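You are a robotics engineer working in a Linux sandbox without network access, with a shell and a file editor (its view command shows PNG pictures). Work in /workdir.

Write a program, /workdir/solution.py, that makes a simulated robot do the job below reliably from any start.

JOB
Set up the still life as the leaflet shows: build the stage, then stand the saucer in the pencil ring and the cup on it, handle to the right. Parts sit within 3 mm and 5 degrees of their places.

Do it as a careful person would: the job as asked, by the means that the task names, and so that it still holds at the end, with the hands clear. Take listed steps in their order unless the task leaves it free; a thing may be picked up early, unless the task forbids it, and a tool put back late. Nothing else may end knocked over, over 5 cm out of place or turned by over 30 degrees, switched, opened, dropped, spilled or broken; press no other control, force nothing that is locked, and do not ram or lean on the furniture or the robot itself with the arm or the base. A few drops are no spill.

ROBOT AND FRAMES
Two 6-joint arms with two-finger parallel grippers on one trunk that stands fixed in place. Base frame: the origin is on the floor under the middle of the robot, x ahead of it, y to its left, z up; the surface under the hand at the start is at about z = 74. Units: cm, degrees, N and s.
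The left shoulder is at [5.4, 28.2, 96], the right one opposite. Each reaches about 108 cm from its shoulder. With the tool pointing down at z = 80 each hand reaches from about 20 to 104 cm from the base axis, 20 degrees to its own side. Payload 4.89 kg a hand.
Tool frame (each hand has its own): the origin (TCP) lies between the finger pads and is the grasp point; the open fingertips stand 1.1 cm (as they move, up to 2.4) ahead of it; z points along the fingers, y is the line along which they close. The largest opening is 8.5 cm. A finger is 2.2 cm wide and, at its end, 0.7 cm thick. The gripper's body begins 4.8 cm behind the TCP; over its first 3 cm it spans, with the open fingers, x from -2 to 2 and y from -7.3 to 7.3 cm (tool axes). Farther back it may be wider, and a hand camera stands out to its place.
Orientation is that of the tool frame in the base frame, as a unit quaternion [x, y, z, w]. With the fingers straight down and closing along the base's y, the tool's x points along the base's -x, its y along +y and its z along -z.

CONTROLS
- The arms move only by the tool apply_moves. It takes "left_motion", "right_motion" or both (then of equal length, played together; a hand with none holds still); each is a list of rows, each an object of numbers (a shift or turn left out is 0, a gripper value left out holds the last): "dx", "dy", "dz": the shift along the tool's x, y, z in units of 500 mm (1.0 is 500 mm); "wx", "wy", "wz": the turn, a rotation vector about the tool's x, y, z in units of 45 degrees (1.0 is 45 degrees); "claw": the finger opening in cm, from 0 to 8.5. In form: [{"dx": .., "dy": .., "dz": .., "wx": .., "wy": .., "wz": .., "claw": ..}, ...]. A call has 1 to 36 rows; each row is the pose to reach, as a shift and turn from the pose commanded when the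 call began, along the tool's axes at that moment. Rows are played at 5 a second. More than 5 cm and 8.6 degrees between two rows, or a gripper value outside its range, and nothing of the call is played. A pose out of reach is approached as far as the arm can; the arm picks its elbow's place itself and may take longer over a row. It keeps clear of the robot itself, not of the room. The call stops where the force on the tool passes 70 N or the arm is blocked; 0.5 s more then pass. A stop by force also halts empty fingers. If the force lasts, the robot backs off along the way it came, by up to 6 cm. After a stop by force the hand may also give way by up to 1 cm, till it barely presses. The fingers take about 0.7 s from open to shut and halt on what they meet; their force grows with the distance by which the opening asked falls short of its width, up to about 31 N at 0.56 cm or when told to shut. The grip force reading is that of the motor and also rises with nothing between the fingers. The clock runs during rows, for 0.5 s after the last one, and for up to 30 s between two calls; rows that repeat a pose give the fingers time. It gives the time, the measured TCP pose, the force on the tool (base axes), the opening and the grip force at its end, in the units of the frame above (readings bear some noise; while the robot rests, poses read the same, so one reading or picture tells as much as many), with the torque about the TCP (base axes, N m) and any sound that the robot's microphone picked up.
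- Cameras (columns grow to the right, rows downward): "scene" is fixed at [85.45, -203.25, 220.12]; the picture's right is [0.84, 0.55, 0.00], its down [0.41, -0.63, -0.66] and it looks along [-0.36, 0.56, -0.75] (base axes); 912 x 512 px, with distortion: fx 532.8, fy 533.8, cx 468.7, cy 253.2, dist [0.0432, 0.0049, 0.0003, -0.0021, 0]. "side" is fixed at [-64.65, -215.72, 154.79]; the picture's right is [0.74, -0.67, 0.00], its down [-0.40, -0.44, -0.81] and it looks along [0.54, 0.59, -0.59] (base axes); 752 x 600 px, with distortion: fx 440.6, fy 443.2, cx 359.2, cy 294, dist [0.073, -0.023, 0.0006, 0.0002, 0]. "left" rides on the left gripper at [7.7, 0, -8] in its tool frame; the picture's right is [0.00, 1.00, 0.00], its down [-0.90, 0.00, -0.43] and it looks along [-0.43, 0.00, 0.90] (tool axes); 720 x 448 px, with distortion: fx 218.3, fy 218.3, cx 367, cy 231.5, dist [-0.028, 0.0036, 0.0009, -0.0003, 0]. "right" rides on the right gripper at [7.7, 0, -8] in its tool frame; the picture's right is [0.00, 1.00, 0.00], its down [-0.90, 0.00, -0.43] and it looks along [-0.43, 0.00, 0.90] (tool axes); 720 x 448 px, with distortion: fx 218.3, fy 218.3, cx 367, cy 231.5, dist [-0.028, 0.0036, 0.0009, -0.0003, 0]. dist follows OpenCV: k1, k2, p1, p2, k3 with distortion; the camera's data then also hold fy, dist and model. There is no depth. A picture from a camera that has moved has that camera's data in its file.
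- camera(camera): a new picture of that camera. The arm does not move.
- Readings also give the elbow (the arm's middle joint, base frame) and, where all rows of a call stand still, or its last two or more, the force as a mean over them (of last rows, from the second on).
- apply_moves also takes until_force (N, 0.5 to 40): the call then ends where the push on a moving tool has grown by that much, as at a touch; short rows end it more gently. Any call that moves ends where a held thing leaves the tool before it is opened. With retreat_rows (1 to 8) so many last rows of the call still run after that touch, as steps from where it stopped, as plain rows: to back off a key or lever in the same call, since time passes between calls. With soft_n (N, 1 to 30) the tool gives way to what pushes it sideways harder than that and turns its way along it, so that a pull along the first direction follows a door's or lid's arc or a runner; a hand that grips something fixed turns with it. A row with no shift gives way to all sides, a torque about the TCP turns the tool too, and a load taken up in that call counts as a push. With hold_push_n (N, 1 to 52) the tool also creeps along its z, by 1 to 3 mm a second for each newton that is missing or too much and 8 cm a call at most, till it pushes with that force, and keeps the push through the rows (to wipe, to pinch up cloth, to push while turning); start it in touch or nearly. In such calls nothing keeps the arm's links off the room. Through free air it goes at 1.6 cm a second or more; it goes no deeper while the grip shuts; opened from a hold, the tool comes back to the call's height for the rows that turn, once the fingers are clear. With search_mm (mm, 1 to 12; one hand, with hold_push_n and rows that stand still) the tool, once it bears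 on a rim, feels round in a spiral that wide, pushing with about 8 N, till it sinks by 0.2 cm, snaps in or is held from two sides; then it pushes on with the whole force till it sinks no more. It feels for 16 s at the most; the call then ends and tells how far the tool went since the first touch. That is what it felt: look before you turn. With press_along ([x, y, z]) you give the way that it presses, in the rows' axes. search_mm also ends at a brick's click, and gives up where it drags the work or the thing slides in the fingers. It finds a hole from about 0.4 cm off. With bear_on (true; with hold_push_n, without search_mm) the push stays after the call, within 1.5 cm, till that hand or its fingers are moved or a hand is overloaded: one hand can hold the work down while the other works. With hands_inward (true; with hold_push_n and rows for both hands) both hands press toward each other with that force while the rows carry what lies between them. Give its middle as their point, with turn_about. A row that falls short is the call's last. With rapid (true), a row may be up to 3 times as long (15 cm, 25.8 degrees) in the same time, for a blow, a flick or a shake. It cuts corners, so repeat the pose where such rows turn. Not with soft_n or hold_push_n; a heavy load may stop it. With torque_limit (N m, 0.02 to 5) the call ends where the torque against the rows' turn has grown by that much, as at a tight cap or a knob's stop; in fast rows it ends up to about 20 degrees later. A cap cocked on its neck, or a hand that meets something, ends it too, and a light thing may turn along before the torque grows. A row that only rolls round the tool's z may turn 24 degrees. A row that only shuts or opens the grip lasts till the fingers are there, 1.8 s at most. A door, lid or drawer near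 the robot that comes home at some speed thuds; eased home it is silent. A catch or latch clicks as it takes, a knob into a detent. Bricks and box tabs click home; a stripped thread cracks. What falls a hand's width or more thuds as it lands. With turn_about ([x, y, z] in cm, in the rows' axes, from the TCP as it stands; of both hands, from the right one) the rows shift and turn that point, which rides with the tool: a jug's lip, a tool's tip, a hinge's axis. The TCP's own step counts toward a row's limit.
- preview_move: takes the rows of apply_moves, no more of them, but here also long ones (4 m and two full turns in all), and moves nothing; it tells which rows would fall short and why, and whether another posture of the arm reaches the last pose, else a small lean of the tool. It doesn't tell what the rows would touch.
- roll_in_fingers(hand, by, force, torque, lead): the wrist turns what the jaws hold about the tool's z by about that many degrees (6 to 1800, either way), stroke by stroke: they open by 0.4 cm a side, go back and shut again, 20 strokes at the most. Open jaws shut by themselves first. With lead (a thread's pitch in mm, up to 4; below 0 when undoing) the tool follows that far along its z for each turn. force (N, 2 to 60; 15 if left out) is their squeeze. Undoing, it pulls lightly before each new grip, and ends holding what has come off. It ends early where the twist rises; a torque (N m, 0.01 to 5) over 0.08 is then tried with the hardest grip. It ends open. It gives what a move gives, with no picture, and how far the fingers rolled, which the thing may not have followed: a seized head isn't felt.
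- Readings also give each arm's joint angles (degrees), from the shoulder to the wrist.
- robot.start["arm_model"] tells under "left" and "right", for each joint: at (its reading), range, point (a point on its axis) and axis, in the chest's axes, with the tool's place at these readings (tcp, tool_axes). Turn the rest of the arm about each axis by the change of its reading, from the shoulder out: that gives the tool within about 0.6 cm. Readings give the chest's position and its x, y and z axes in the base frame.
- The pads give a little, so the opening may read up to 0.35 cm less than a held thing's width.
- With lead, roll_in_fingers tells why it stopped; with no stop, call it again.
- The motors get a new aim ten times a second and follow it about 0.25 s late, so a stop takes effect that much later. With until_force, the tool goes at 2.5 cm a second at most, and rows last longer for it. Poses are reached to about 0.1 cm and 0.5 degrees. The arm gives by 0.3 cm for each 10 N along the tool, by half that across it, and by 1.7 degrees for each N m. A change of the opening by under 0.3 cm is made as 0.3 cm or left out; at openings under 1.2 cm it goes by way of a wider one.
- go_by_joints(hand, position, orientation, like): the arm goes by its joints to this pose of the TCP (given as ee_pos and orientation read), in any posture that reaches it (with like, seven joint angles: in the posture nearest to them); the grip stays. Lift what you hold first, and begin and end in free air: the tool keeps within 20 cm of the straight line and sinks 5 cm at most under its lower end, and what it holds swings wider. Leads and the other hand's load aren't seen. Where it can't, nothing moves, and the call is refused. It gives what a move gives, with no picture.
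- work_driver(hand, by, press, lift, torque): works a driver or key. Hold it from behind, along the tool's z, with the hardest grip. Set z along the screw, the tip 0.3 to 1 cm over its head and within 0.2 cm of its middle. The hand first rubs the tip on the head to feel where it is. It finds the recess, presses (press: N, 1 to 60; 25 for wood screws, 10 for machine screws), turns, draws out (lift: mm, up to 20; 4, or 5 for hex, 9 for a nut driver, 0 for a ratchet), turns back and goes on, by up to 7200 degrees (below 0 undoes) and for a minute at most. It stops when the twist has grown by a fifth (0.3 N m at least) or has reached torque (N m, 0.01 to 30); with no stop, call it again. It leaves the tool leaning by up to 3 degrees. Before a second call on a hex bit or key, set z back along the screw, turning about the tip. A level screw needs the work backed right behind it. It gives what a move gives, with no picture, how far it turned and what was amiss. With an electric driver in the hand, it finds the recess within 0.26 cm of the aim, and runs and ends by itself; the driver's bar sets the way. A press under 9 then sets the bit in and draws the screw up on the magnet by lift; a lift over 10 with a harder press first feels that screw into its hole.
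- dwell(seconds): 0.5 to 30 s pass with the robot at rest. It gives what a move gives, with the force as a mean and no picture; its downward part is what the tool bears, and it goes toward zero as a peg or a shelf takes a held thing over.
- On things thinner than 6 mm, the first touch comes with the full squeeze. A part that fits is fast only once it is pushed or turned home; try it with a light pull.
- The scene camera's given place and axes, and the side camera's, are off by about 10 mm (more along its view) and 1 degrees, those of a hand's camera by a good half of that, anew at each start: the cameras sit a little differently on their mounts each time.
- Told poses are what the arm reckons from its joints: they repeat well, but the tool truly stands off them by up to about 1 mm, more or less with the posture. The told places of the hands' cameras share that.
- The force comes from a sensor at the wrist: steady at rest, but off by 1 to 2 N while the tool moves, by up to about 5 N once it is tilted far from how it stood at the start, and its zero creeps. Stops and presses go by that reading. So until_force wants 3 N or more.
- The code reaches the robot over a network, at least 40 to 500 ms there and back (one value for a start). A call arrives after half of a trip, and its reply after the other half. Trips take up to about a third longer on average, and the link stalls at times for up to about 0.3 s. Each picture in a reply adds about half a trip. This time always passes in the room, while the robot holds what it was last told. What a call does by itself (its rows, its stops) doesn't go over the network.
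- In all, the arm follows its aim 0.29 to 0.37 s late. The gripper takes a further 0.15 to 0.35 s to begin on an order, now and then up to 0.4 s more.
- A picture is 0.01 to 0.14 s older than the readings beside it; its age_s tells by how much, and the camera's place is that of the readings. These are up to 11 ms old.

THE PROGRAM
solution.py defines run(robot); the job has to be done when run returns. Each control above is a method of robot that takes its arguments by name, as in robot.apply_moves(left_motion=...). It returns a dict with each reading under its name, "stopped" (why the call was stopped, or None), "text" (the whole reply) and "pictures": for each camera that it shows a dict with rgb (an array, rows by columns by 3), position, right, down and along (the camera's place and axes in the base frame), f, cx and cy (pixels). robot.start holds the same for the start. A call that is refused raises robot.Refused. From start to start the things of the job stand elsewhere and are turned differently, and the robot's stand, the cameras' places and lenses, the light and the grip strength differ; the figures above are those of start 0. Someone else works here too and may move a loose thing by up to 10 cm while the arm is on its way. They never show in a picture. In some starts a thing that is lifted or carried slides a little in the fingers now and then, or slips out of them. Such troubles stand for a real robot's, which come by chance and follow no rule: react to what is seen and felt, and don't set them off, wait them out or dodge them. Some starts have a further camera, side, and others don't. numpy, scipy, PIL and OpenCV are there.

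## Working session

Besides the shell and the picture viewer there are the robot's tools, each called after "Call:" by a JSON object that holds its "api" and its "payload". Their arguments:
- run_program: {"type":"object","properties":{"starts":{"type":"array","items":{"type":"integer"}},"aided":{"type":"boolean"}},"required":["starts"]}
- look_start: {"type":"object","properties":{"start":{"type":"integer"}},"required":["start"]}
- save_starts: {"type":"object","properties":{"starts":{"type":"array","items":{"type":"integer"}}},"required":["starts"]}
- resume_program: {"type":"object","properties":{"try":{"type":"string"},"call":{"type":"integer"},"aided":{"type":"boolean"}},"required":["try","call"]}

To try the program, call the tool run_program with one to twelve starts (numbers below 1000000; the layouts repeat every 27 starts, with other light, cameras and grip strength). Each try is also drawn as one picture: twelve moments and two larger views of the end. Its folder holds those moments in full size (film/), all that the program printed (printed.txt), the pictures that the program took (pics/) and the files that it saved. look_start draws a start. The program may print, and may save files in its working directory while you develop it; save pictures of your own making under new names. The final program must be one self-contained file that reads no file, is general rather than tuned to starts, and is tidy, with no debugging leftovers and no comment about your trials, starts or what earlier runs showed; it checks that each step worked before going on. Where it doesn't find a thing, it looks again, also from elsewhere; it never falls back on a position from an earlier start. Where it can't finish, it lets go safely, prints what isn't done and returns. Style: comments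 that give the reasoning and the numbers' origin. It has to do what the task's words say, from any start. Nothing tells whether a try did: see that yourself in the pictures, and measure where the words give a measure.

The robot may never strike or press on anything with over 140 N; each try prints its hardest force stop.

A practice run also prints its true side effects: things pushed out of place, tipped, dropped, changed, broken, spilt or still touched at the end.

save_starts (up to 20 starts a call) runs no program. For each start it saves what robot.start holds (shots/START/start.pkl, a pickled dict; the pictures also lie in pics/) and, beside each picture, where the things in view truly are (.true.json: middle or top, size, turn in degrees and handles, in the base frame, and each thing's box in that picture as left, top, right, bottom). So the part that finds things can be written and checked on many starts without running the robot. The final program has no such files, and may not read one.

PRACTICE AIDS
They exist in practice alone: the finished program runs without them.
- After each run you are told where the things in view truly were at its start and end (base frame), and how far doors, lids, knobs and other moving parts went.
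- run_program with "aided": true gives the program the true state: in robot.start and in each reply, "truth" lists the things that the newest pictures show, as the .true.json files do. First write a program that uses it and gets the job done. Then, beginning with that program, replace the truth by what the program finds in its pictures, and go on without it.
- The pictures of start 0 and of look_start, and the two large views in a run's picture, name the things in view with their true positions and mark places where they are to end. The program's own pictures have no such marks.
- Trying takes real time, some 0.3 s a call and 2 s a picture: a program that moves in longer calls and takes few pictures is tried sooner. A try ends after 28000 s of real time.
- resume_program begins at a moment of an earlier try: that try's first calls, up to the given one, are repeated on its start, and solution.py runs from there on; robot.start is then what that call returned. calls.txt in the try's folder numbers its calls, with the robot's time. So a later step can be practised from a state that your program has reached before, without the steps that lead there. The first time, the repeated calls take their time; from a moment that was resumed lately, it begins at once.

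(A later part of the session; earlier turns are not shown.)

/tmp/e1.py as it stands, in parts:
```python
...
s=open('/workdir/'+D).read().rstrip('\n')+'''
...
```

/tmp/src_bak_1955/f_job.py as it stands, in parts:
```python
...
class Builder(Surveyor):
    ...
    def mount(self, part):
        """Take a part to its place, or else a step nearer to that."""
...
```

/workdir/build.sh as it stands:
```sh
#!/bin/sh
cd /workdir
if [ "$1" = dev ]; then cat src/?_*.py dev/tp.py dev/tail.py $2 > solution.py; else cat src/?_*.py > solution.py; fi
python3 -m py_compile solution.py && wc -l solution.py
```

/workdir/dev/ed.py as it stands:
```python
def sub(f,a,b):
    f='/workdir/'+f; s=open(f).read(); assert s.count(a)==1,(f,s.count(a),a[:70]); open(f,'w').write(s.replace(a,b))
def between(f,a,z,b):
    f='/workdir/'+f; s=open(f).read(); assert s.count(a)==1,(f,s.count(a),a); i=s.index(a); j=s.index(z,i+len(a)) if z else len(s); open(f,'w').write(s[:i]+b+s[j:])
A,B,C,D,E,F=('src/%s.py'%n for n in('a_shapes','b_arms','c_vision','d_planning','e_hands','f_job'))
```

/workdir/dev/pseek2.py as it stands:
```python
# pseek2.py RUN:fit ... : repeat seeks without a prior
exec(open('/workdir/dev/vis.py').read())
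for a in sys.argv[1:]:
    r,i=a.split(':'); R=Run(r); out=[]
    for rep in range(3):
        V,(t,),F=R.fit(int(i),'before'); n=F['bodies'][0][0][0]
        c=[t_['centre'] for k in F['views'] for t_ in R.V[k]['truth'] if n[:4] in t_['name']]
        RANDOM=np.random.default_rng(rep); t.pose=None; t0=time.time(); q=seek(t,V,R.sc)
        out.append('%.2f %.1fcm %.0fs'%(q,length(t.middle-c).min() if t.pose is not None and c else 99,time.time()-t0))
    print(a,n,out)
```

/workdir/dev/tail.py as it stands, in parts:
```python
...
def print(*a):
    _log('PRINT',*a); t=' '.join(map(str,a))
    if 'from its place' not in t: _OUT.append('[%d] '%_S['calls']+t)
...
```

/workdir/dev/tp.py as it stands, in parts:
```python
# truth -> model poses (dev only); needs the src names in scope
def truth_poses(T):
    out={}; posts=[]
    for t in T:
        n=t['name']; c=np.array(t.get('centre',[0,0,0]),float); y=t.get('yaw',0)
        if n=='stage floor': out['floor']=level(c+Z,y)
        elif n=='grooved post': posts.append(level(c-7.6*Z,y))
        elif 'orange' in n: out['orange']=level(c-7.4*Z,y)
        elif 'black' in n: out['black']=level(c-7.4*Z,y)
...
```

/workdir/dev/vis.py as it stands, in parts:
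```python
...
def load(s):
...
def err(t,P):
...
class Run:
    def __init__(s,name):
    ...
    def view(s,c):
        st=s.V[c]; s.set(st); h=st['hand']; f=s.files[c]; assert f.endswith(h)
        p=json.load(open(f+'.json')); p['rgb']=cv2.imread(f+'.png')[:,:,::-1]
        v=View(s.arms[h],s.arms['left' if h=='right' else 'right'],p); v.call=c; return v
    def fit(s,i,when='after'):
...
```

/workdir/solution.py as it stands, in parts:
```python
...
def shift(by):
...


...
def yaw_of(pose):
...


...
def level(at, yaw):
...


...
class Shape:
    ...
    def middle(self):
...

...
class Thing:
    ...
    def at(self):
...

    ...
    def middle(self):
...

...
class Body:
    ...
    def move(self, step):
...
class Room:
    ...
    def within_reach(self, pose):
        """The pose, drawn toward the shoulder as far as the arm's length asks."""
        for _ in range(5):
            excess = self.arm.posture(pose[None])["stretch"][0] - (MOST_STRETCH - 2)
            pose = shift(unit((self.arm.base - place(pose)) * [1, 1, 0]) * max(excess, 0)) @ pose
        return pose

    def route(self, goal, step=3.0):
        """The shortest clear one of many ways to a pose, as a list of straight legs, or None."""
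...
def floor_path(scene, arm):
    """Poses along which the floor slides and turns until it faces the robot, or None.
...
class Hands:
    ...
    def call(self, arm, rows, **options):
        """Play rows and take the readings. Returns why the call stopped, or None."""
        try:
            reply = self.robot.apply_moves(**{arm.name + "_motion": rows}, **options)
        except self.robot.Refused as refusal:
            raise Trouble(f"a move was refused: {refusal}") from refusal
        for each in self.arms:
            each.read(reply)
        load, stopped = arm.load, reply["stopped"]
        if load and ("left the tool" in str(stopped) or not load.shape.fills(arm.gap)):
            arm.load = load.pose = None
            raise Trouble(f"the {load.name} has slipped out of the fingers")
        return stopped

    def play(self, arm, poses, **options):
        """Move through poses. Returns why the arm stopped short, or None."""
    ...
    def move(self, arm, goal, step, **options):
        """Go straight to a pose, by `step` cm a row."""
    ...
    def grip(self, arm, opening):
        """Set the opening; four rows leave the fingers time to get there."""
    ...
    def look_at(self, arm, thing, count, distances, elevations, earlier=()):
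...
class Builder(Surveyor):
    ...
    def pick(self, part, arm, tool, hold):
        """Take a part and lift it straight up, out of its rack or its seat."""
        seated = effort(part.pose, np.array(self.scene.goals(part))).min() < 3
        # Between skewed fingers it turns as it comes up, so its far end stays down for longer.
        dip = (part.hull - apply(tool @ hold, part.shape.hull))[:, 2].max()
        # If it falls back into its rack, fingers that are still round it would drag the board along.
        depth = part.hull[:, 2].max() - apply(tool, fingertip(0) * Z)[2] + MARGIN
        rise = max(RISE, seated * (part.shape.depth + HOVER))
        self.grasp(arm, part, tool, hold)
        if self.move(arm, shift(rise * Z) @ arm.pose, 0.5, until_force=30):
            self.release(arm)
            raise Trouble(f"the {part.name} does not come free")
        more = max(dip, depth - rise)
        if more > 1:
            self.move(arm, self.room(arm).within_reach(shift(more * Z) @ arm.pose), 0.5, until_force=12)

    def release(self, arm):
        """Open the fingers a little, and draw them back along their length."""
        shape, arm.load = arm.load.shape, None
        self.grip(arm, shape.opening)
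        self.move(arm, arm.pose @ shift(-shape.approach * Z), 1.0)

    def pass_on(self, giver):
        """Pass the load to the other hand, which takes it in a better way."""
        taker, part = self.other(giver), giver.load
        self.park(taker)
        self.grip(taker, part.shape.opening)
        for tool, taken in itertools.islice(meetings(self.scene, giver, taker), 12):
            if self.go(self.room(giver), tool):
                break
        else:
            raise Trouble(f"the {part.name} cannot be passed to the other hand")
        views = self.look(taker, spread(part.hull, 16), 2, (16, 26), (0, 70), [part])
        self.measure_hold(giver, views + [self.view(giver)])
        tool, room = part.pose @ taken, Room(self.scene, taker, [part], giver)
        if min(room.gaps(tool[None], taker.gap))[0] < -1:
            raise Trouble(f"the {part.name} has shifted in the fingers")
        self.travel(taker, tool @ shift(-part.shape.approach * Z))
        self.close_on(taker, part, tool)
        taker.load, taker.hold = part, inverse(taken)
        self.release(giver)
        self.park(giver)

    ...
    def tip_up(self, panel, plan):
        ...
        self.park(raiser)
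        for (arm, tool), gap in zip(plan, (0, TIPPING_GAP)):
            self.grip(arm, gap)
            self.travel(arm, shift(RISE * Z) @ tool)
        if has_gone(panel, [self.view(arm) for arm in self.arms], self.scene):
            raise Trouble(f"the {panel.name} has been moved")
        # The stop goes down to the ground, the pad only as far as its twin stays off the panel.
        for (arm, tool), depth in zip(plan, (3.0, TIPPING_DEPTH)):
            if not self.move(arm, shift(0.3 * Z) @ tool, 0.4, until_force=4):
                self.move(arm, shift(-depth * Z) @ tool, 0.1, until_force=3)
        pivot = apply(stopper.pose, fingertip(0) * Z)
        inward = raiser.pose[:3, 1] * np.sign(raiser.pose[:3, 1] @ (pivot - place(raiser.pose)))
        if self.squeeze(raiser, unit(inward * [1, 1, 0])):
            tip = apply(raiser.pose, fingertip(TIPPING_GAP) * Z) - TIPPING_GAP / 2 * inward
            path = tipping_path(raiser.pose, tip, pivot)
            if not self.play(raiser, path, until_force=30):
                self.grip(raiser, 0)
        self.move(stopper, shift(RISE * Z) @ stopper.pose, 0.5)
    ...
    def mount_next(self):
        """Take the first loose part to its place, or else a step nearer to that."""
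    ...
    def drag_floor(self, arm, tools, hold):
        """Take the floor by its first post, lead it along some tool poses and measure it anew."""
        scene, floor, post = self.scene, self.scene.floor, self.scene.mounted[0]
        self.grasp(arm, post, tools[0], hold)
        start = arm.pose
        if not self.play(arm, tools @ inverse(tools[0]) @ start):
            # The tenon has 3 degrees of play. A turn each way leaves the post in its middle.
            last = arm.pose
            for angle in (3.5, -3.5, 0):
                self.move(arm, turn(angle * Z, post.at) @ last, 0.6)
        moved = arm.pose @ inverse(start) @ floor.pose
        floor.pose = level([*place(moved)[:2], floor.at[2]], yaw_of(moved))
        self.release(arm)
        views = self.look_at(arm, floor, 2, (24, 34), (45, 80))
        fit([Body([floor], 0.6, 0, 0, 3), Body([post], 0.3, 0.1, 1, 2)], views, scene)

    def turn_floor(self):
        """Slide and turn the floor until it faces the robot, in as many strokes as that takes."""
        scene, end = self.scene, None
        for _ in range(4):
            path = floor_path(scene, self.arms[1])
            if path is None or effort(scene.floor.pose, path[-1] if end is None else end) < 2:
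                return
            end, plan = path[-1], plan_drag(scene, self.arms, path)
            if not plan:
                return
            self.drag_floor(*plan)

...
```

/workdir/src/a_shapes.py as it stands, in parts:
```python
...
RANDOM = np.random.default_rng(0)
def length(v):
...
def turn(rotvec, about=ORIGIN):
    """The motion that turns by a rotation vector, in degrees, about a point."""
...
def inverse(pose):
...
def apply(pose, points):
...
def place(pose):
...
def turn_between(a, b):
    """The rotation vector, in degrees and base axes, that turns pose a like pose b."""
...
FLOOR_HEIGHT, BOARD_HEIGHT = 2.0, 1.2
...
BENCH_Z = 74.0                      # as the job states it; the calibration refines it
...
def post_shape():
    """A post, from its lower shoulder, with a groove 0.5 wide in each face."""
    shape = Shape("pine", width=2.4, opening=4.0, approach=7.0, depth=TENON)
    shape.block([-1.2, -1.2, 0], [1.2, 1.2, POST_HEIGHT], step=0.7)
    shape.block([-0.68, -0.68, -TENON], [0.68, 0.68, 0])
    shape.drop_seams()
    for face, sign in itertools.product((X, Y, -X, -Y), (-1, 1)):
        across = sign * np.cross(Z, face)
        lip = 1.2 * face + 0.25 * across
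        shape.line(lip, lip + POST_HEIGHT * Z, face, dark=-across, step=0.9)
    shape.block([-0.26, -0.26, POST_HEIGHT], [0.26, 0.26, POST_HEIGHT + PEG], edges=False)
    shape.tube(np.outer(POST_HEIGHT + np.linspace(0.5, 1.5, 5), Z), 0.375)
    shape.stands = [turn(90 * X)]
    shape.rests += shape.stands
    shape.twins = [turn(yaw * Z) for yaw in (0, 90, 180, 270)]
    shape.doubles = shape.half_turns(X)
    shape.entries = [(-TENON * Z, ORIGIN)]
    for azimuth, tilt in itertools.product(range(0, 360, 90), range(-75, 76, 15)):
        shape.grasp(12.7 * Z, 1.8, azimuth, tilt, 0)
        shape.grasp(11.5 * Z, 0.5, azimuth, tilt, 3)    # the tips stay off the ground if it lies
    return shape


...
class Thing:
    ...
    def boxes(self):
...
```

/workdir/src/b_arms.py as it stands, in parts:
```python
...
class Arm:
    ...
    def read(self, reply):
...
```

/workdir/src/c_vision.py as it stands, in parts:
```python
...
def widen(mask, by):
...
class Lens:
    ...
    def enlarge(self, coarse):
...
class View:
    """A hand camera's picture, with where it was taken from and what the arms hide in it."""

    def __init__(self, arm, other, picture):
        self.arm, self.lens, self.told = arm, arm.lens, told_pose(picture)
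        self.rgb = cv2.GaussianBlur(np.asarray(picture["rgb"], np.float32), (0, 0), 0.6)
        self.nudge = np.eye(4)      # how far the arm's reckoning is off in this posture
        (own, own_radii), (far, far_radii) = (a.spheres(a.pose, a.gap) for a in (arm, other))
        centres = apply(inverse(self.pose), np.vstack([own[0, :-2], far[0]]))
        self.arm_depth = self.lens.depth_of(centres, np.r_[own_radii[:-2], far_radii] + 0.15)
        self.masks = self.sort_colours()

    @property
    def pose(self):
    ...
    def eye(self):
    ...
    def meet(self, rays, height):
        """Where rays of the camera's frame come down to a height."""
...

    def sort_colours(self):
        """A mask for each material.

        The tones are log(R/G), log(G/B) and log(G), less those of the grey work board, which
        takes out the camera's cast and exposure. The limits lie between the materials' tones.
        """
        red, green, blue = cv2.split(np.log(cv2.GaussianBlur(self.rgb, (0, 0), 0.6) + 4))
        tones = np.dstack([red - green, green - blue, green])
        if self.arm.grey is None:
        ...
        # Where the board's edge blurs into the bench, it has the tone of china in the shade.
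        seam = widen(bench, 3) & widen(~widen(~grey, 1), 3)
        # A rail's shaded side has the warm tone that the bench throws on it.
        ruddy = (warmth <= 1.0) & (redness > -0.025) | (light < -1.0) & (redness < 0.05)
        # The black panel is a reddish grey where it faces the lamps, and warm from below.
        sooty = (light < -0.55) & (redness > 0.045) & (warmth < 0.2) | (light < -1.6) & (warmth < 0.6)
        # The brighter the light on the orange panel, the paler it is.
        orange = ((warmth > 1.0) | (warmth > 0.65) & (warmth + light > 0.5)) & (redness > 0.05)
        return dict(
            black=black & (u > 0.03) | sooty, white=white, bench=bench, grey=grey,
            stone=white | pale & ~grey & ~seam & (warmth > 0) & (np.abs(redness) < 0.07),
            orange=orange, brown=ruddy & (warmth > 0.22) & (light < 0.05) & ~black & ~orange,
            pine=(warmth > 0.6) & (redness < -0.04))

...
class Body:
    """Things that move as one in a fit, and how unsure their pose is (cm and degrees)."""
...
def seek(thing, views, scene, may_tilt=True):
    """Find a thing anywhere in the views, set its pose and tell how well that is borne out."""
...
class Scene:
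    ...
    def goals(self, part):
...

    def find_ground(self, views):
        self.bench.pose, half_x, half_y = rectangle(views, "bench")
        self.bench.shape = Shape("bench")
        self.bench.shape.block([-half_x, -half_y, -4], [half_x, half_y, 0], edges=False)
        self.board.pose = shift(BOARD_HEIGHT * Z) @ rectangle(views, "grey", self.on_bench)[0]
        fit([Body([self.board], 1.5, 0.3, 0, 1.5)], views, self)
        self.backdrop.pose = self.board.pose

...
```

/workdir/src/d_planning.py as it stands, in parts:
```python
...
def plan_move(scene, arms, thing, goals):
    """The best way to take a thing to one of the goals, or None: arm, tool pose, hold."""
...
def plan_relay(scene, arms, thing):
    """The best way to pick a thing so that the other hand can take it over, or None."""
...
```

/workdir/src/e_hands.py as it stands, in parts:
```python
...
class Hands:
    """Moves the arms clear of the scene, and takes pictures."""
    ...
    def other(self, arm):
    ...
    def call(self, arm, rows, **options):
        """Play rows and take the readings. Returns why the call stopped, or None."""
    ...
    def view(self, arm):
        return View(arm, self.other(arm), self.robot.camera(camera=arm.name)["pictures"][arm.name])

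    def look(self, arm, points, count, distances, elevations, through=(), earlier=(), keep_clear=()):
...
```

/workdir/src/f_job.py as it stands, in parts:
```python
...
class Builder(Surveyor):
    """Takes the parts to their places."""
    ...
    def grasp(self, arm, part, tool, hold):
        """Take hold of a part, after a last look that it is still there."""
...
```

```bash
cd /workdir; cp -r src /tmp/src_bak_031; cat > /tmp/cmp.py <<'EOF'
exec(open('/workdir/dev/vis.py').read())
E=[];Q=[]
for r in (111,113,115,117,119,121):
    R=Run('031_start%d'%r)
    for i,F in enumerate(R.L['fits']):
        b=F['bodies'][0]
        if 'post' not in b[0][0] or b[1] is None or np.isscalar(b[1]) or F['views'][0]<42 or len(F['bodies'])>2: continue
        V,th,F=R.fit(i,'before'); t=th[0]; RANDOM=np.random.default_rng(0)
        bodies=[Body([R.T[k] for k in n],d[0],d[2],d[3],d[5]) for n,d in F['bodies']]
        q=fit(bodies,V,R.sc)[0]; P=[p for k,p in truth_poses(R.V[F['views'][-1]]['truth']).items() if 'post' in k]
        if P: E.append(err(t,min(P,key=lambda p:length(place(p)-t.at)))); Q.append(q)
E=np.abs(E); print(len(E),'median',np.median(E,0),'p90',np.percentile(E,90,0),'q',np.percentile(Q,[0,10,50]))
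EOF
python3 /tmp/cmp.py
cat > /tmp/e7.py <<'EOF'
exec(open('/workdir/dev/ed.py').read())
sub(C,"    def __init__(self, arm, other, picture):","    def __init__(self, arm, other, picture, scene):")
sub(C,"        self.masks = self.sort_colours()\n","        self.masks = self.sort_colours(scene)\n")
sub(C,"    def sort_colours(self):","    def sort_colours(self, scene):")
sub(C,'''        return dict(
            black=black''','''        # Lit from above, pine has the bench's tone, and so stands out only against the board.
        board = scene.on_board(self.meet(self.lens.coarse_rays, BENCH_Z + BOARD_HEIGHT), margin=1)
        pine = (warmth > np.where(self.lens.enlarge(board), 0.3, 0.6)) & (redness < -0.04)
        return dict(
            black=black''')
sub(C,"            pine=(warmth > 0.6) & (redness < -0.04))","            pine=~widen(~widen(pine, 2), 2) & (warmth > 0.3))   # with its grooves filled in")
sub(C,'''    def find_ground(self, views):
''','''    def on_board(self, points, margin=0.0):
        if self.board.pose is None:
            return np.zeros(points.shape[:-1], bool)
        local = apply(inverse(self.board.pose), points)[..., :2]
        return (np.abs(local) < self.board.shape.boxes[0][1][:2] - margin).all(-1)

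    def find_ground(self, views):
''')
sub(E,'''        return View(arm, self.other(arm), self.robot.camera(camera=arm.name)["pictures"][arm.name])
''','''        picture = self.robot.camera(camera=arm.name)["pictures"][arm.name]
        return View(arm, self.other(arm), picture, self.scene)
''')
sub('dev/vis.py',"'right'],p); v.call=c","'right'],p,s.sc); v.call=c")
sub(A,'''        shape.grasp(11.5 * Z, 0.5, azimuth, tilt, 3)    # the tips stay off the ground if it lies
''','''    # One that has fallen is taken wherever it is free, with the fingertips clear of the ground.
    for height, azimuth, tilt, skew in itertools.product(
            (11.5, 9, 6.5, 4, 2), range(0, 360, 90), range(-135, 136, 15), (-14, 0, 14)):
        shape.grasp(height * Z, 0.5, azimuth, tilt, 3 + 2 * (11.5 - height), skew=skew)
''')
EOF
python3 /tmp/e7.py; python3 /tmp/cmp.py;  python3 dev/pseek2.py 032_start123:32 032_start123:47 032_start124:32 032_start124:35
```

```text
42 median [0.05 0.05 0.05 0.08 0.12 0.4 ] p90 [0.09 0.12 0.11 0.27 0.4  0.78] q [0.51 0.59 0.65]
42 median [0.05 0.05 0.05 0.07 0.1  0.37] p90 [0.1  0.12 0.1  0.3  0.36 0.67] q [0.54 0.61 0.66]
032_start123:32 post0 ['0.61 0.3cm 2s', '0.61 0.3cm 2s', '0.61 0.3cm 2s']
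032_start123:47 post0 ['0.63 0.1cm 2s', '0.63 0.1cm 2s', '0.63 0.1cm 1s']
032_start124:32 post0 ['0.61 0.1cm 2s', '0.61 0.1cm 2s', '0.61 0.1cm 2s']
032_start124:35 post0 ['0.58 0.1cm 2s', '0.58 0.1cm 2s', '0.58 0.1cm 2s']
```

```bash
cd /workdir; cat > /tmp/e8.py <<'EOF'
exec(open('/workdir/dev/ed.py').read())
between(A,"    # One that has fallen is taken wherever it is free, with","    return shape",'''        shape.grasp(11.5 * Z, 0.5, azimuth, tilt, 3)    # the tips stay off the ground if it lies
    # One that has fallen is taken wherever it is free, and passed on if need be.
    for face, height, azimuth, tilt, skew in itertools.product(
            shape.twins, (13, 11, 9, 6.5, 4, 2), (0, 180), range(-30, 31, 15), range(-16, 17, 8)):
        side = turn_between(np.eye(4), face @ turn(90 * Y))
        shape.grasp(height * Z, 0.3, azimuth, tilt, 25 - height, skew=skew, side=side)
''')
EOF
python3 /tmp/e8.py; cat dev/pplan.py; cat > /tmp/t.py <<'EOF'
exec(open('/workdir/dev/vis.py').read())
for r,i in (('032_start123',47),('032_start124',32),('031_start112',28)):
    R=Run(r); V,th,F=R.fit(i,'before'); t=R.T['post0']; sc=R.sc; arms=list(R.arms.values())
    if r<'032': V,th,F=R.fit(i+3,'before')
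    else: seek(t,V,sc)
    t0=time.time(); p=plan_move(sc,arms,t,sc.goals(t)); k='direct'
    if not p: p=plan_relay(sc,arms,t); k='relay'
    print(r,t.pose[:3,2],k,p and (p[0].name,place(p[1]),p[1][:3,2],place(inverse(p[2]))),round(time.time()-t0,1))
EOF
python3 /tmp/t.py
```

```text
# pplan.py RUN:fit ... : seek again and tell which plans exist
exec(open('/workdir/dev/vis.py').read())
ims=[]
for a in sys.argv[1:]:
    r,i=a.split(':'); R=Run(r); V,(t,),F=R.fit(int(i),'before'); sc=R.sc; arms=list(R.arms.values())
    q=seek(t,V,sc); ims+=[overlay(v,[t],sc,2,True,240) for v in V[:3]]
    print(a,t.name,round(q,2),t.middle,'normal',t.pose[:3,1]*np.sign(t.pose[2,1]),'z',t.hull[:,2].min().round(1),t.hull[:,2].max().round(1))
    t0=time.time(); print('   picks',[len(ways_to_pick(sc,A,t)[2]) for A in arms],end=' ')
    for n,f in dict(move=lambda:plan_move(sc,arms,t,sc.goals(t)),relay=lambda:plan_relay(sc,arms,t),tip=lambda:plan_tipping(sc,arms,t)).items():
        print(n,bool(f()),'%.1fs'%(time.time()-t0),end='; ')
    print()
    if os.environ.get('X'): exec(open(os.environ['X']).read())
sheet(ims,'/tmp/v/a.png',6)
032_start123 [ 0.99  0.1  -0.  ] relay ('left', array([90.03, 17.07, 78.44]), array([ 0.  , -0.01, -1.  ]), array([0.  , 2.11, 6.5 ])) 0.4
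032_start124 [ 0.28 -0.96  0.01] direct ('left', array([93.24,  8.49, 78.86]), array([ 0.13,  0.03, -0.99]), array([ 2.11,  0.  , 13.  ])) 0.1
031_start112 [0. 0. 1.] direct ('left', array([75.14, 17.37, 94.67]), array([-0., -0., -1.]), array([ 0.  ,  0.  , 13.31])) 0.2
```

```bash
cd /workdir; cat > /tmp/drop.py <<'EOF'
_DR=dict(done=set(),on=False,rng=None)
_br=Builder.bring
def _bring(s,arm,tool):
    k=s.scene.parts.index(arm.load); _DR['on']=k in (0,2) and k not in _DR['done']; _DR['k']=k
    try: _br(s,arm,tool)
    finally: _DR['on']=False
Builder.bring=_bring
_pl=Hands.play
def _play(s,arm,poses,**o):
    if _DR['on'] and arm.load and len(poses)>4 and not o:
        if _DR['rng'] is None: _DR['rng']=np.random.default_rng(int(abs(arm.mount[0,3])*1e6))
        p=place(poses)[:,:2]; ok=np.flatnonzero((length(p-p[0])>2)&(length(p-p[-1])>2))
        if len(ok):
            n=_DR['rng'].choice(ok); _DR['on']=False; _DR['done'].add(_DR['k'])
            _pl(s,arm,poses[:n+1]); print('DROP',_DR['k'])
            s.call(arm,[{'claw':arm.load.shape.width+1.5}]*5)
    return _pl(s,arm,poses,**o)
Hands.play=_play
_at=Builder.attempt
Builder.attempt=lambda s,*a: len(s.scene.mounted)<3 and _at(s,*a)
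EOF
./build.sh dev /tmp/drop.py
```

```text
2708 solution.py
```

Call:
{"api": "run_program", "payload": {"starts": [123,124,129,130,131,132,133,134], "aided": true}}

```text
start 123: the program ran to its end; ended at 493 s after 191 calls; force stops 0; side effects: none; picture: runs/033_start123/film.png
truly, at the start (base frame, cm): stage floor middle [71.9, 4.9, 76.2], turned -85.0 degrees; grooved post middle [92.0, 40.0, 84.9], turned -90.0 degrees; grooved post middle [92.0, 33.0, 84.9], turned -90.0 degrees; grooved post middle [92.0, 26.0, 84.9], turned -90.0 degrees; orange back panel middle [94.7, -30.0, 82.6], turned -90.0 degrees; black side panel middle [77.0, 20.7, 82.6], turned 0.0 degrees; long cap rail middle [88.9, -31.3, 75.9], turned -88.0 degrees; short cap rail middle [75.7, 41.0, 75.9], turned 177.0 degrees; small saucer middle [75.0, -21.5, 76.2], turned -90.0 degrees; small coffee cup middle [74.3, -45.0, 76.6], turned -158.0 degrees
truly, at the end (base frame, cm): stage floor middle [75.8, 2.5, 76.2], turned -90.0 degrees; grooved post middle [83.7, -7.2, 84.9], turned -90.0 degrees; grooved post middle [67.9, 12.3, 84.9], turned -89.0 degrees; grooved post middle [83.5, 12.4, 84.9], turned -90.0 degrees; orange back panel middle [94.8, -30.0, 82.6], turned -90.0 degrees; black side panel middle [77.0, 20.7, 82.6], turned 0.0 degrees; long cap rail middle [88.9, -31.3, 75.9], turned -88.0 degrees; short cap rail middle [75.7, 41.0, 75.9], turned 177.0 degrees; small saucer middle [75.0, -21.5, 76.2], turned -90.0 degrees; small coffee cup middle [74.3, -45.0, 76.6], turned -158.0 degrees
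[54] DROP 0
[55] trouble: the post has slipped out of the fingers
[148] DROP 2
[149] trouble: the post has slipped out of the fingers
[191] not in place: orange back panel, black side panel, long cap rail, short cap rail, saucer, cup
calls 191 pics 53 cpu 33

start 124: the program ran to its end; ended at 556 s after 211 calls; force stops 0; side effects: none; picture: runs/033_start124/film.png
truly, at the start (base frame, cm): stage floor middle [79.5, 2.2, 76.2], turned -168.0 degrees; grooved post middle [91.6, 42.2, 84.9], turned -86.0 degrees; grooved post middle [92.0, 35.3, 84.9], turned -86.0 degrees; grooved post middle [92.5, 28.3, 84.9], turned -86.0 degrees; orange back panel middle [99.1, -27.4, 82.6], turned -86.0 degrees; black side panel middle [77.9, 22.0, 82.6], turned 4.0 degrees; long cap rail middle [88.0, -39.7, 75.9], turned 104.0 degrees; short cap rail middle [80.4, 38.5, 75.9], turned -180.0 degrees; small saucer middle [78.8, -20.3, 76.2], turned -86.0 degrees; small coffee cup middle [73.7, -33.3, 77.8], turned 48.0 degrees
truly, at the end (base frame, cm): stage floor middle [75.2, 1.1, 76.2], turned -85.0 degrees; grooved post middle [83.7, -8.1, 84.9], turned -175.0 degrees; grooved post middle [82.1, 11.5, 84.9], turned -85.0 degrees; grooved post middle [66.6, 10.2, 84.9], turned 5.0 degrees; orange back panel middle [99.1, -27.4, 82.6], turned -86.0 degrees; black side panel middle [77.9, 22.0, 82.6], turned 4.0 degrees; long cap rail middle [88.0, -39.7, 75.9], turned 104.0 degrees; short cap rail middle [80.4, 38.5, 75.9], turned -180.0 degrees; small saucer middle [78.8, -20.3, 76.2], turned -86.0 degrees; small coffee cup middle [73.7, -33.3, 77.8], turned 48.0 degrees
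[54] DROP 0
[55] trouble: the post has slipped out of the fingers
[153] DROP 2
[154] trouble: the post has slipped out of the fingers
[179] pass on from right
[211] not in place: orange back panel, black side panel, long cap rail, short cap rail, saucer, cup
calls 211 pics 58 cpu 39

start 129: the program ran to its end; ended at 533 s after 197 calls; force stops 0; side effects: none; picture: runs/033_start129/film.png
truly, at the start (base frame, cm): stage floor middle [78.8, 6.3, 76.2], turned 168.0 degrees; grooved post middle [92.4, 45.3, 84.9], turned -92.0 degrees; grooved post middle [92.2, 38.3, 84.9], turned -92.0 degrees; grooved post middle [92.0, 31.3, 84.9], turned -92.0 degrees; orange back panel middle [93.1, -24.8, 82.6], turned -92.0 degrees; black side panel middle [76.8, 26.5, 82.6], turned -2.0 degrees; long cap rail middle [100.1, -31.7, 74.7], turned 102.0 degrees; short cap rail middle [73.3, 43.3, 75.9], turned -122.0 degrees; small saucer middle [75.5, -14.0, 76.2], turned 75.0 degrees; small coffee cup middle [76.6, -42.1, 77.6], turned 11.0 degrees
truly, at the end (base frame, cm): stage floor middle [73.9, 7.8, 76.2], turned -91.0 degrees; grooved post middle [81.5, -2.2, 84.9], turned -91.0 degrees; grooved post middle [81.9, 17.4, 84.9], turned -91.0 degrees; grooved post middle [66.3, 17.7, 84.9], turned -2.0 degrees; orange back panel middle [93.1, -24.8, 82.6], turned -92.0 degrees; black side panel middle [76.8, 26.4, 82.6], turned -2.0 degrees; long cap rail middle [100.1, -31.7, 74.7], turned 102.0 degrees; short cap rail middle [73.3, 43.3, 75.9], turned -122.0 degrees; small saucer middle [75.5, -14.0, 76.2], turned 75.0 degrees; small coffee cup middle [76.6, -42.1, 77.6], turned 11.0 degrees
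[53] DROP 0
[54] trouble: the post has slipped out of the fingers
[158] DROP 2
[159] trouble: the post has slipped out of the fingers
[197] not in place: orange back panel, black side panel, long cap rail, short cap rail, saucer, cup
calls 197 pics 56 cpu 36

start 130: the program ran to its end; ended at 524 s after 188 calls; force stops 0; side effects: none; picture: runs/033_start130/film.png
truly, at the start (base frame, cm): stage floor middle [83.6, 4.8, 76.2], turned -126.0 degrees; grooved post middle [93.8, 39.6, 84.9], turned -93.0 degrees; grooved post middle [93.5, 32.6, 84.9], turned -93.0 degrees; grooved post middle [93.1, 25.6, 84.9], turned -93.0 degrees; orange back panel middle [93.1, -30.5, 82.6], turned -93.0 degrees; black side panel middle [77.9, 21.1, 82.6], turned -3.0 degrees; long cap rail middle [87.7, -34.9, 75.9], turned -85.0 degrees; short cap rail middle [79.4, 38.3, 75.9], turned -101.0 degrees; small saucer middle [77.3, -19.4, 76.2], turned -98.0 degrees; small coffee cup middle [72.1, -37.6, 77.8], turned -128.0 degrees
truly, at the end (base frame, cm): stage floor middle [76.5, 2.9, 76.2], turned -93.0 degrees; grooved post middle [69.2, 13.1, 84.9], turned -93.0 degrees; grooved post middle [84.8, 12.3, 84.9], turned -93.0 degrees; grooved post middle [83.9, -7.2, 84.9], turned -93.0 degrees; orange back panel middle [93.1, -30.5, 82.6], turned -93.0 degrees; black side panel middle [77.9, 21.1, 82.6], turned -3.0 degrees; long cap rail middle [87.7, -34.9, 75.9], turned -85.0 degrees; short cap rail middle [79.4, 38.3, 75.9], turned -101.0 degrees; small saucer middle [77.3, -19.4, 76.2], turned -98.0 degrees; small coffee cup middle [72.1, -37.6, 77.8], turned -128.0 degrees
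[53] DROP 0
[54] trouble: the post has slipped out of the fingers
[148] DROP 2
[149] trouble: the post has slipped out of the fingers
[188] not in place: orange back panel, black side panel, long cap rail, short cap rail, saucer, cup
calls 188 pics 53 cpu 34

start 131: the program ran to its end; ended at 576 s after 217 calls; force stops 0; side effects: none; picture: runs/033_start131/film.png
truly, at the start (base frame, cm): stage floor middle [73.0, 3.6, 76.2], turned -85.0 degrees; grooved post middle [91.7, 39.6, 84.9], turned -92.0 degrees; grooved post middle [91.6, 32.6, 84.9], turned -92.0 degrees; grooved post middle [91.4, 25.6, 84.9], turned -92.0 degrees; orange back panel middle [92.6, -30.5, 82.6], turned -92.0 degrees; black side panel middle [76.2, 20.7, 82.6], turned -2.0 degrees; long cap rail middle [85.4, -29.3, 75.9], turned -92.0 degrees; short cap rail middle [82.1, 34.1, 75.9], turned -179.0 degrees; small saucer middle [72.7, -18.4, 76.2], turned 1.0 degrees; small coffee cup middle [72.3, -39.9, 77.8], turned -39.0 degrees; still life work board middle [80.7, 0.8, 75.7], turned -92.0 degrees
truly, at the end (base frame, cm): stage floor middle [74.7, 4.3, 76.2], turned -92.0 degrees; grooved post middle [82.1, -5.8, 84.9], turned -2.0 degrees; grooved post middle [82.9, 13.8, 84.9], turned -92.0 degrees; grooved post middle [67.3, 14.4, 84.9], turned -2.0 degrees; orange back panel middle [92.6, -30.5, 82.6], turned -92.0 degrees; black side panel middle [76.2, 20.7, 82.6], turned -2.0 degrees; long cap rail middle [85.4, -29.3, 75.9], turned -92.0 degrees; short cap rail middle [82.1, 34.1, 75.9], turned -179.0 degrees; small saucer middle [72.7, -18.4, 76.2], turned 1.0 degrees; small coffee cup middle [72.3, -39.9, 77.8], turned -39.0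 degrees
[55] DROP 0
[56] trouble: the post has slipped out of the fingers
[157] DROP 2
[158] trouble: the post has slipped out of the fingers
[184] pass on from right
[217] not in place: orange back panel, black side panel, long cap rail, short cap rail, saucer, cup
calls 217 pics 60 cpu 42

start 132: the program ran to its end; ended at 507 s after 186 calls; force stops 0; side effects: none; picture: runs/033_start132/film.png
truly, at the start (base frame, cm): stage floor middle [73.1, 5.0, 76.2], turned 71.0 degrees; grooved post middle [92.0, 40.0, 84.9], turned -90.0 degrees; grooved post middle [92.0, 33.0, 84.9], turned -90.0 degrees; grooved post middle [92.0, 26.0, 84.9], turned -90.0 degrees; orange back panel middle [94.7, -30.0, 82.6], turned -90.0 degrees; black side panel middle [77.0, 20.7, 82.6], turned 0.0 degrees; long cap rail middle [86.1, -30.5, 75.9], turned 87.0 degrees; short cap rail middle [97.4, 29.6, 75.9], turned -12.0 degrees; small saucer middle [75.0, -21.5, 76.2], turned -90.0 degrees; small coffee cup middle [71.1, -42.2, 77.8], turned -124.0 degrees; still life work board middle [82.0, 1.0, 75.7], turned -90.0 degrees
truly, at the end (base frame, cm): stage floor middle [74.7, 2.1, 76.2], turned -89.0 degrees; grooved post middle [66.8, 11.8, 84.9], turned -89.0 degrees; grooved post middle [82.3, 12.0, 84.9], turned -89.0 degrees; grooved post middle [82.6, -7.6, 84.9], turned 90.0 degrees; orange back panel middle [94.8, -30.0, 82.6], turned -90.0 degrees; black side panel middle [77.0, 20.7, 82.6], turned 0.0 degrees; long cap rail middle [86.1, -30.5, 75.9], turned 87.0 degrees; short cap rail middle [97.4, 29.6, 75.9], turned -12.0 degrees; small saucer middle [75.0, -21.5, 76.2], turned -90.0 degrees; small coffee cup middle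 [71.1, -42.2, 77.8], turned -124.0 degrees
[52] DROP 0
[53] trouble: the post has slipped out of the fingers
[146] DROP 2
[147] trouble: the post has slipped out of the fingers
[186] not in place: orange back panel, black side panel, long cap rail, short cap rail, saucer, cup
calls 186 pics 53 cpu 34

start 133: the program ran to its end; ended at 511 s after 191 calls; force stops 0; side effects: none; picture: runs/033_start133/film.png
truly, at the start (base frame, cm): stage floor middle [77.4, 0.9, 76.2], turned 171.0 degrees; grooved post middle [89.4, 38.9, 84.9], turned -89.0 degrees; grooved post middle [89.6, 31.9, 84.9], turned -89.0 degrees; grooved post middle [89.8, 24.9, 84.9], turned -89.0 degrees; orange back panel middle [93.9, -31.0, 82.6], turned -89.0 degrees; black side panel middle [74.9, 19.3, 82.6], turned 1.0 degrees; long cap rail middle [85.6, -27.2, 75.9], turned 75.0 degrees; short cap rail middle [76.9, 40.9, 75.9], turned -45.0 degrees; small saucer middle [68.0, -23.0, 76.2], turned -14.0 degrees; small coffee cup middle [73.2, -42.7, 77.8], turned -19.0 degrees
truly, at the end (base frame, cm): stage floor middle [74.3, 1.0, 76.2], turned -89.0 degrees; grooved post middle [82.4, -8.6, 84.9], turned -88.0 degrees; grooved post middle [81.9, 11.0, 84.9], turned -89.0 degrees; grooved post middle [66.3, 10.6, 84.9], turned 2.0 degrees; orange back panel middle [94.0, -31.0, 82.6], turned -89.0 degrees; black side panel middle [74.9, 19.2, 82.6], turned 1.0 degrees; long cap rail middle [85.6, -27.2, 75.9], turned 75.0 degrees; short cap rail middle [76.9, 40.9, 75.9], turned -45.0 degrees; small saucer middle [68.0, -23.0, 76.2], turned -14.0 degrees; small coffee cup middle [73.2, -42.7, 77.8], turned -19.0 degrees
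[53] DROP 0
[54] trouble: the post has slipped out of the fingers
[150] DROP 2
[151] trouble: the post has slipped out of the fingers
[191] not in place: orange back panel, black side panel, long cap rail, short cap rail, saucer, cup
calls 191 pics 53 cpu 35

start 134: the program ran to its end; ended at 534 s after 195 calls; force stops 0; side effects: none; picture: runs/033_start134/film.png
truly, at the start (base frame, cm): stage floor middle [77.9, 1.4, 76.2], turned 122.0 degrees; grooved post middle [89.6, 39.2, 84.9], turned -87.0 degrees; grooved post middle [89.9, 32.2, 84.9], turned -87.0 degrees; grooved post middle [90.3, 25.2, 84.9], turned -87.0 degrees; orange back panel middle [95.8, -30.5, 82.6], turned -87.0 degrees; black side panel middle [75.6, 19.2, 82.6], turned 3.0 degrees; long cap rail middle [88.5, -29.9, 75.9], turned -87.0 degrees; short cap rail middle [71.5, 31.5, 75.9], turned 37.0 degrees; small saucer middle [75.7, -23.0, 76.2], turned -87.0 degrees; small coffee cup middle [78.3, -35.3, 77.8], turned -143.0 degrees
truly, at the end (base frame, cm): stage floor middle [75.2, -0.5, 76.2], turned -87.0 degrees; grooved post middle [66.9, 8.9, 84.9], turned -87.0 degrees; grooved post middle [82.5, 9.6, 84.9], turned -87.0 degrees; grooved post middle [83.4, -9.9, 84.9], turned 2.0 degrees; orange back panel middle [95.9, -30.5, 82.6], turned -87.0 degrees; black side panel middle [75.5, 20.0, 82.6], turned 3.0 degrees; long cap rail middle [88.5, -29.9, 75.9], turned -87.0 degrees; short cap rail middle [71.5, 31.5, 75.9], turned 37.0 degrees; small saucer middle [75.7, -23.0, 76.2], turned -87.0 degrees; small coffee cup middle [78.3, -35.3, 77.8], turned -143.0 degrees
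[54] DROP 0
[55] trouble: the post has slipped out of the fingers
[155] DROP 2
[156] trouble: the post has slipped out of the fingers
[195] not in place: orange back panel, black side panel, long cap rail, short cap rail, saucer, cup
calls 195 pics 55 cpu 38
```

```bash
cd /workdir; cat > /tmp/e9.py <<'EOF'
exec(open('/workdir/dev/ed.py').read())
between(F,'    def release(self, arm):','    def pass_on(','''    def release(self, arm, part):
        """Open the fingers a little, and draw them back along their length."""
        arm.load = None
        self.grip(arm, part.shape.opening)
        self.move(arm, arm.pose @ shift(-part.shape.approach * Z), 1.0)

''')
between(F,'''        if not self.play(arm, tools @ inverse(tools[0]) @ start):''','''        views = self.look_at(arm, floor, 2, (24, 34), (45, 80))''','''        try:
            if not self.play(arm, tools @ inverse(tools[0]) @ start):
                # The tenon has 3 degrees of play. A turn each way leaves the post in its middle.
                last = arm.pose
                for angle in (3.5, -3.5, 0):
                    self.move(arm, turn(angle * Z, post.at) @ last, 0.6)
        finally:
            moved = arm.pose @ inverse(start) @ floor.pose
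            floor.pose = level([*place(moved)[:2], floor.at[2]], yaw_of(moved))
            self.release(arm, post)
''')
sub(F,'''        for _ in range(4):
            path = floor_path(scene, self.arms[1])
''','''        for _ in range(5):
            if not scene.mounted:   # the post has slipped out of the fingers during a stroke
                self.mount_next()
                continue
            path = floor_path(scene, self.arms[1])
''')
sub(F,'''until_force=4)
                    self.release(arm)''','''until_force=4)
                    self.release(arm, arm.load)''')
s=open('/workdir/'+F).read().replace('self.release(arm)','self.release(arm, part)').replace('self.release(giver)','self.release(giver, part)'); open('/workdir/'+F,'w').write(s)
sub(E,'''            arm.load = load.pose = None
''','''            arm.load = load.pose = None
            self.scene.mounted = [part for part in self.scene.mounted if part is not load]
''')
EOF
python3 /tmp/e9.py && ./build.sh && grep -n "release(" solution.py; python3 - <<'EOF'
import ast,re,builtins,symtable
s=open('/workdir/solution.py').read(); t=ast.parse(s)
names=[n.name for n in ast.walk(t) if isinstance(n,(ast.FunctionDef,ast.ClassDef))]+re.findall(r'\b[A-Z][A-Z_]{2,}\b',s)+re.findall(r'self\.(\w+)',s)
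print('used once:',sorted({n for n in names if len(re.findall(r'\b'+n+r'\b',s))<2}))
g={}; exec(s,g)
def walk(tb):
    for y in tb.get_symbols():
        if y.is_global() and y.is_referenced() and y.get_name() not in g and not hasattr(builtins,y.get_name()): print('undefined',tb.get_name(),y.get_name())
    for c in tb.get_children(): walk(c)
walk(symtable.symtable(s,'s','exec'))
for f in ast.walk(t):
    if isinstance(f,ast.FunctionDef):
        N=[n for n in ast.walk(f) if isinstance(n,ast.Name)]
        u={n.id for n in N if isinstance(n.ctx,ast.Store)}-{n.id for n in N if isinstance(n.ctx,ast.Load)}-{'_'}
        if u: print('unused',f.name,u)
print(max(map(len,s.splitlines())), re.findall(r'.*(?:open\(|truth|trial|debug|earlier run|start \d).*',s))
EOF
```

```text
2598 solution.py
2150:            self.release(arm, part)
2156:    def release(self, arm, part):
2180:        self.release(giver, part)
2403:        self.release(arm, part)
2457:        self.release(arm, part)
2528:            self.release(arm, post)
2558:                    self.release(arm, arm.load)
used once: ['BORDER_REPLICATE', 'CC_STAT_AREA', 'CHAIN_APPROX_SIMPLE', 'INTER_LINEAR', 'MORPH_OPEN', 'RETR_EXTERNAL', 'SOLVEPNP_IPPE', 'run']
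104 []
```

```bash
cd /workdir; ./build.sh; grep -c "dev only\|_DR" solution.py; md5sum solution.py; tail -12 solution.py
```

```text
2598 solution.py
0
889afc35e2e395a0905a23037b141acb  solution.py
                self.attempt(self.turn_floor, lambda: True, 3)


def run(robot):
    builder = Builder(robot)
    try:
        builder.build()
        builder.let_go()
    except Trouble as trouble:
        print("giving up:", trouble)
    missing = [part.name for part in builder.scene.loose()]
    print("not in place: " + ", ".join(missing) if missing else "the still life is set up")
```

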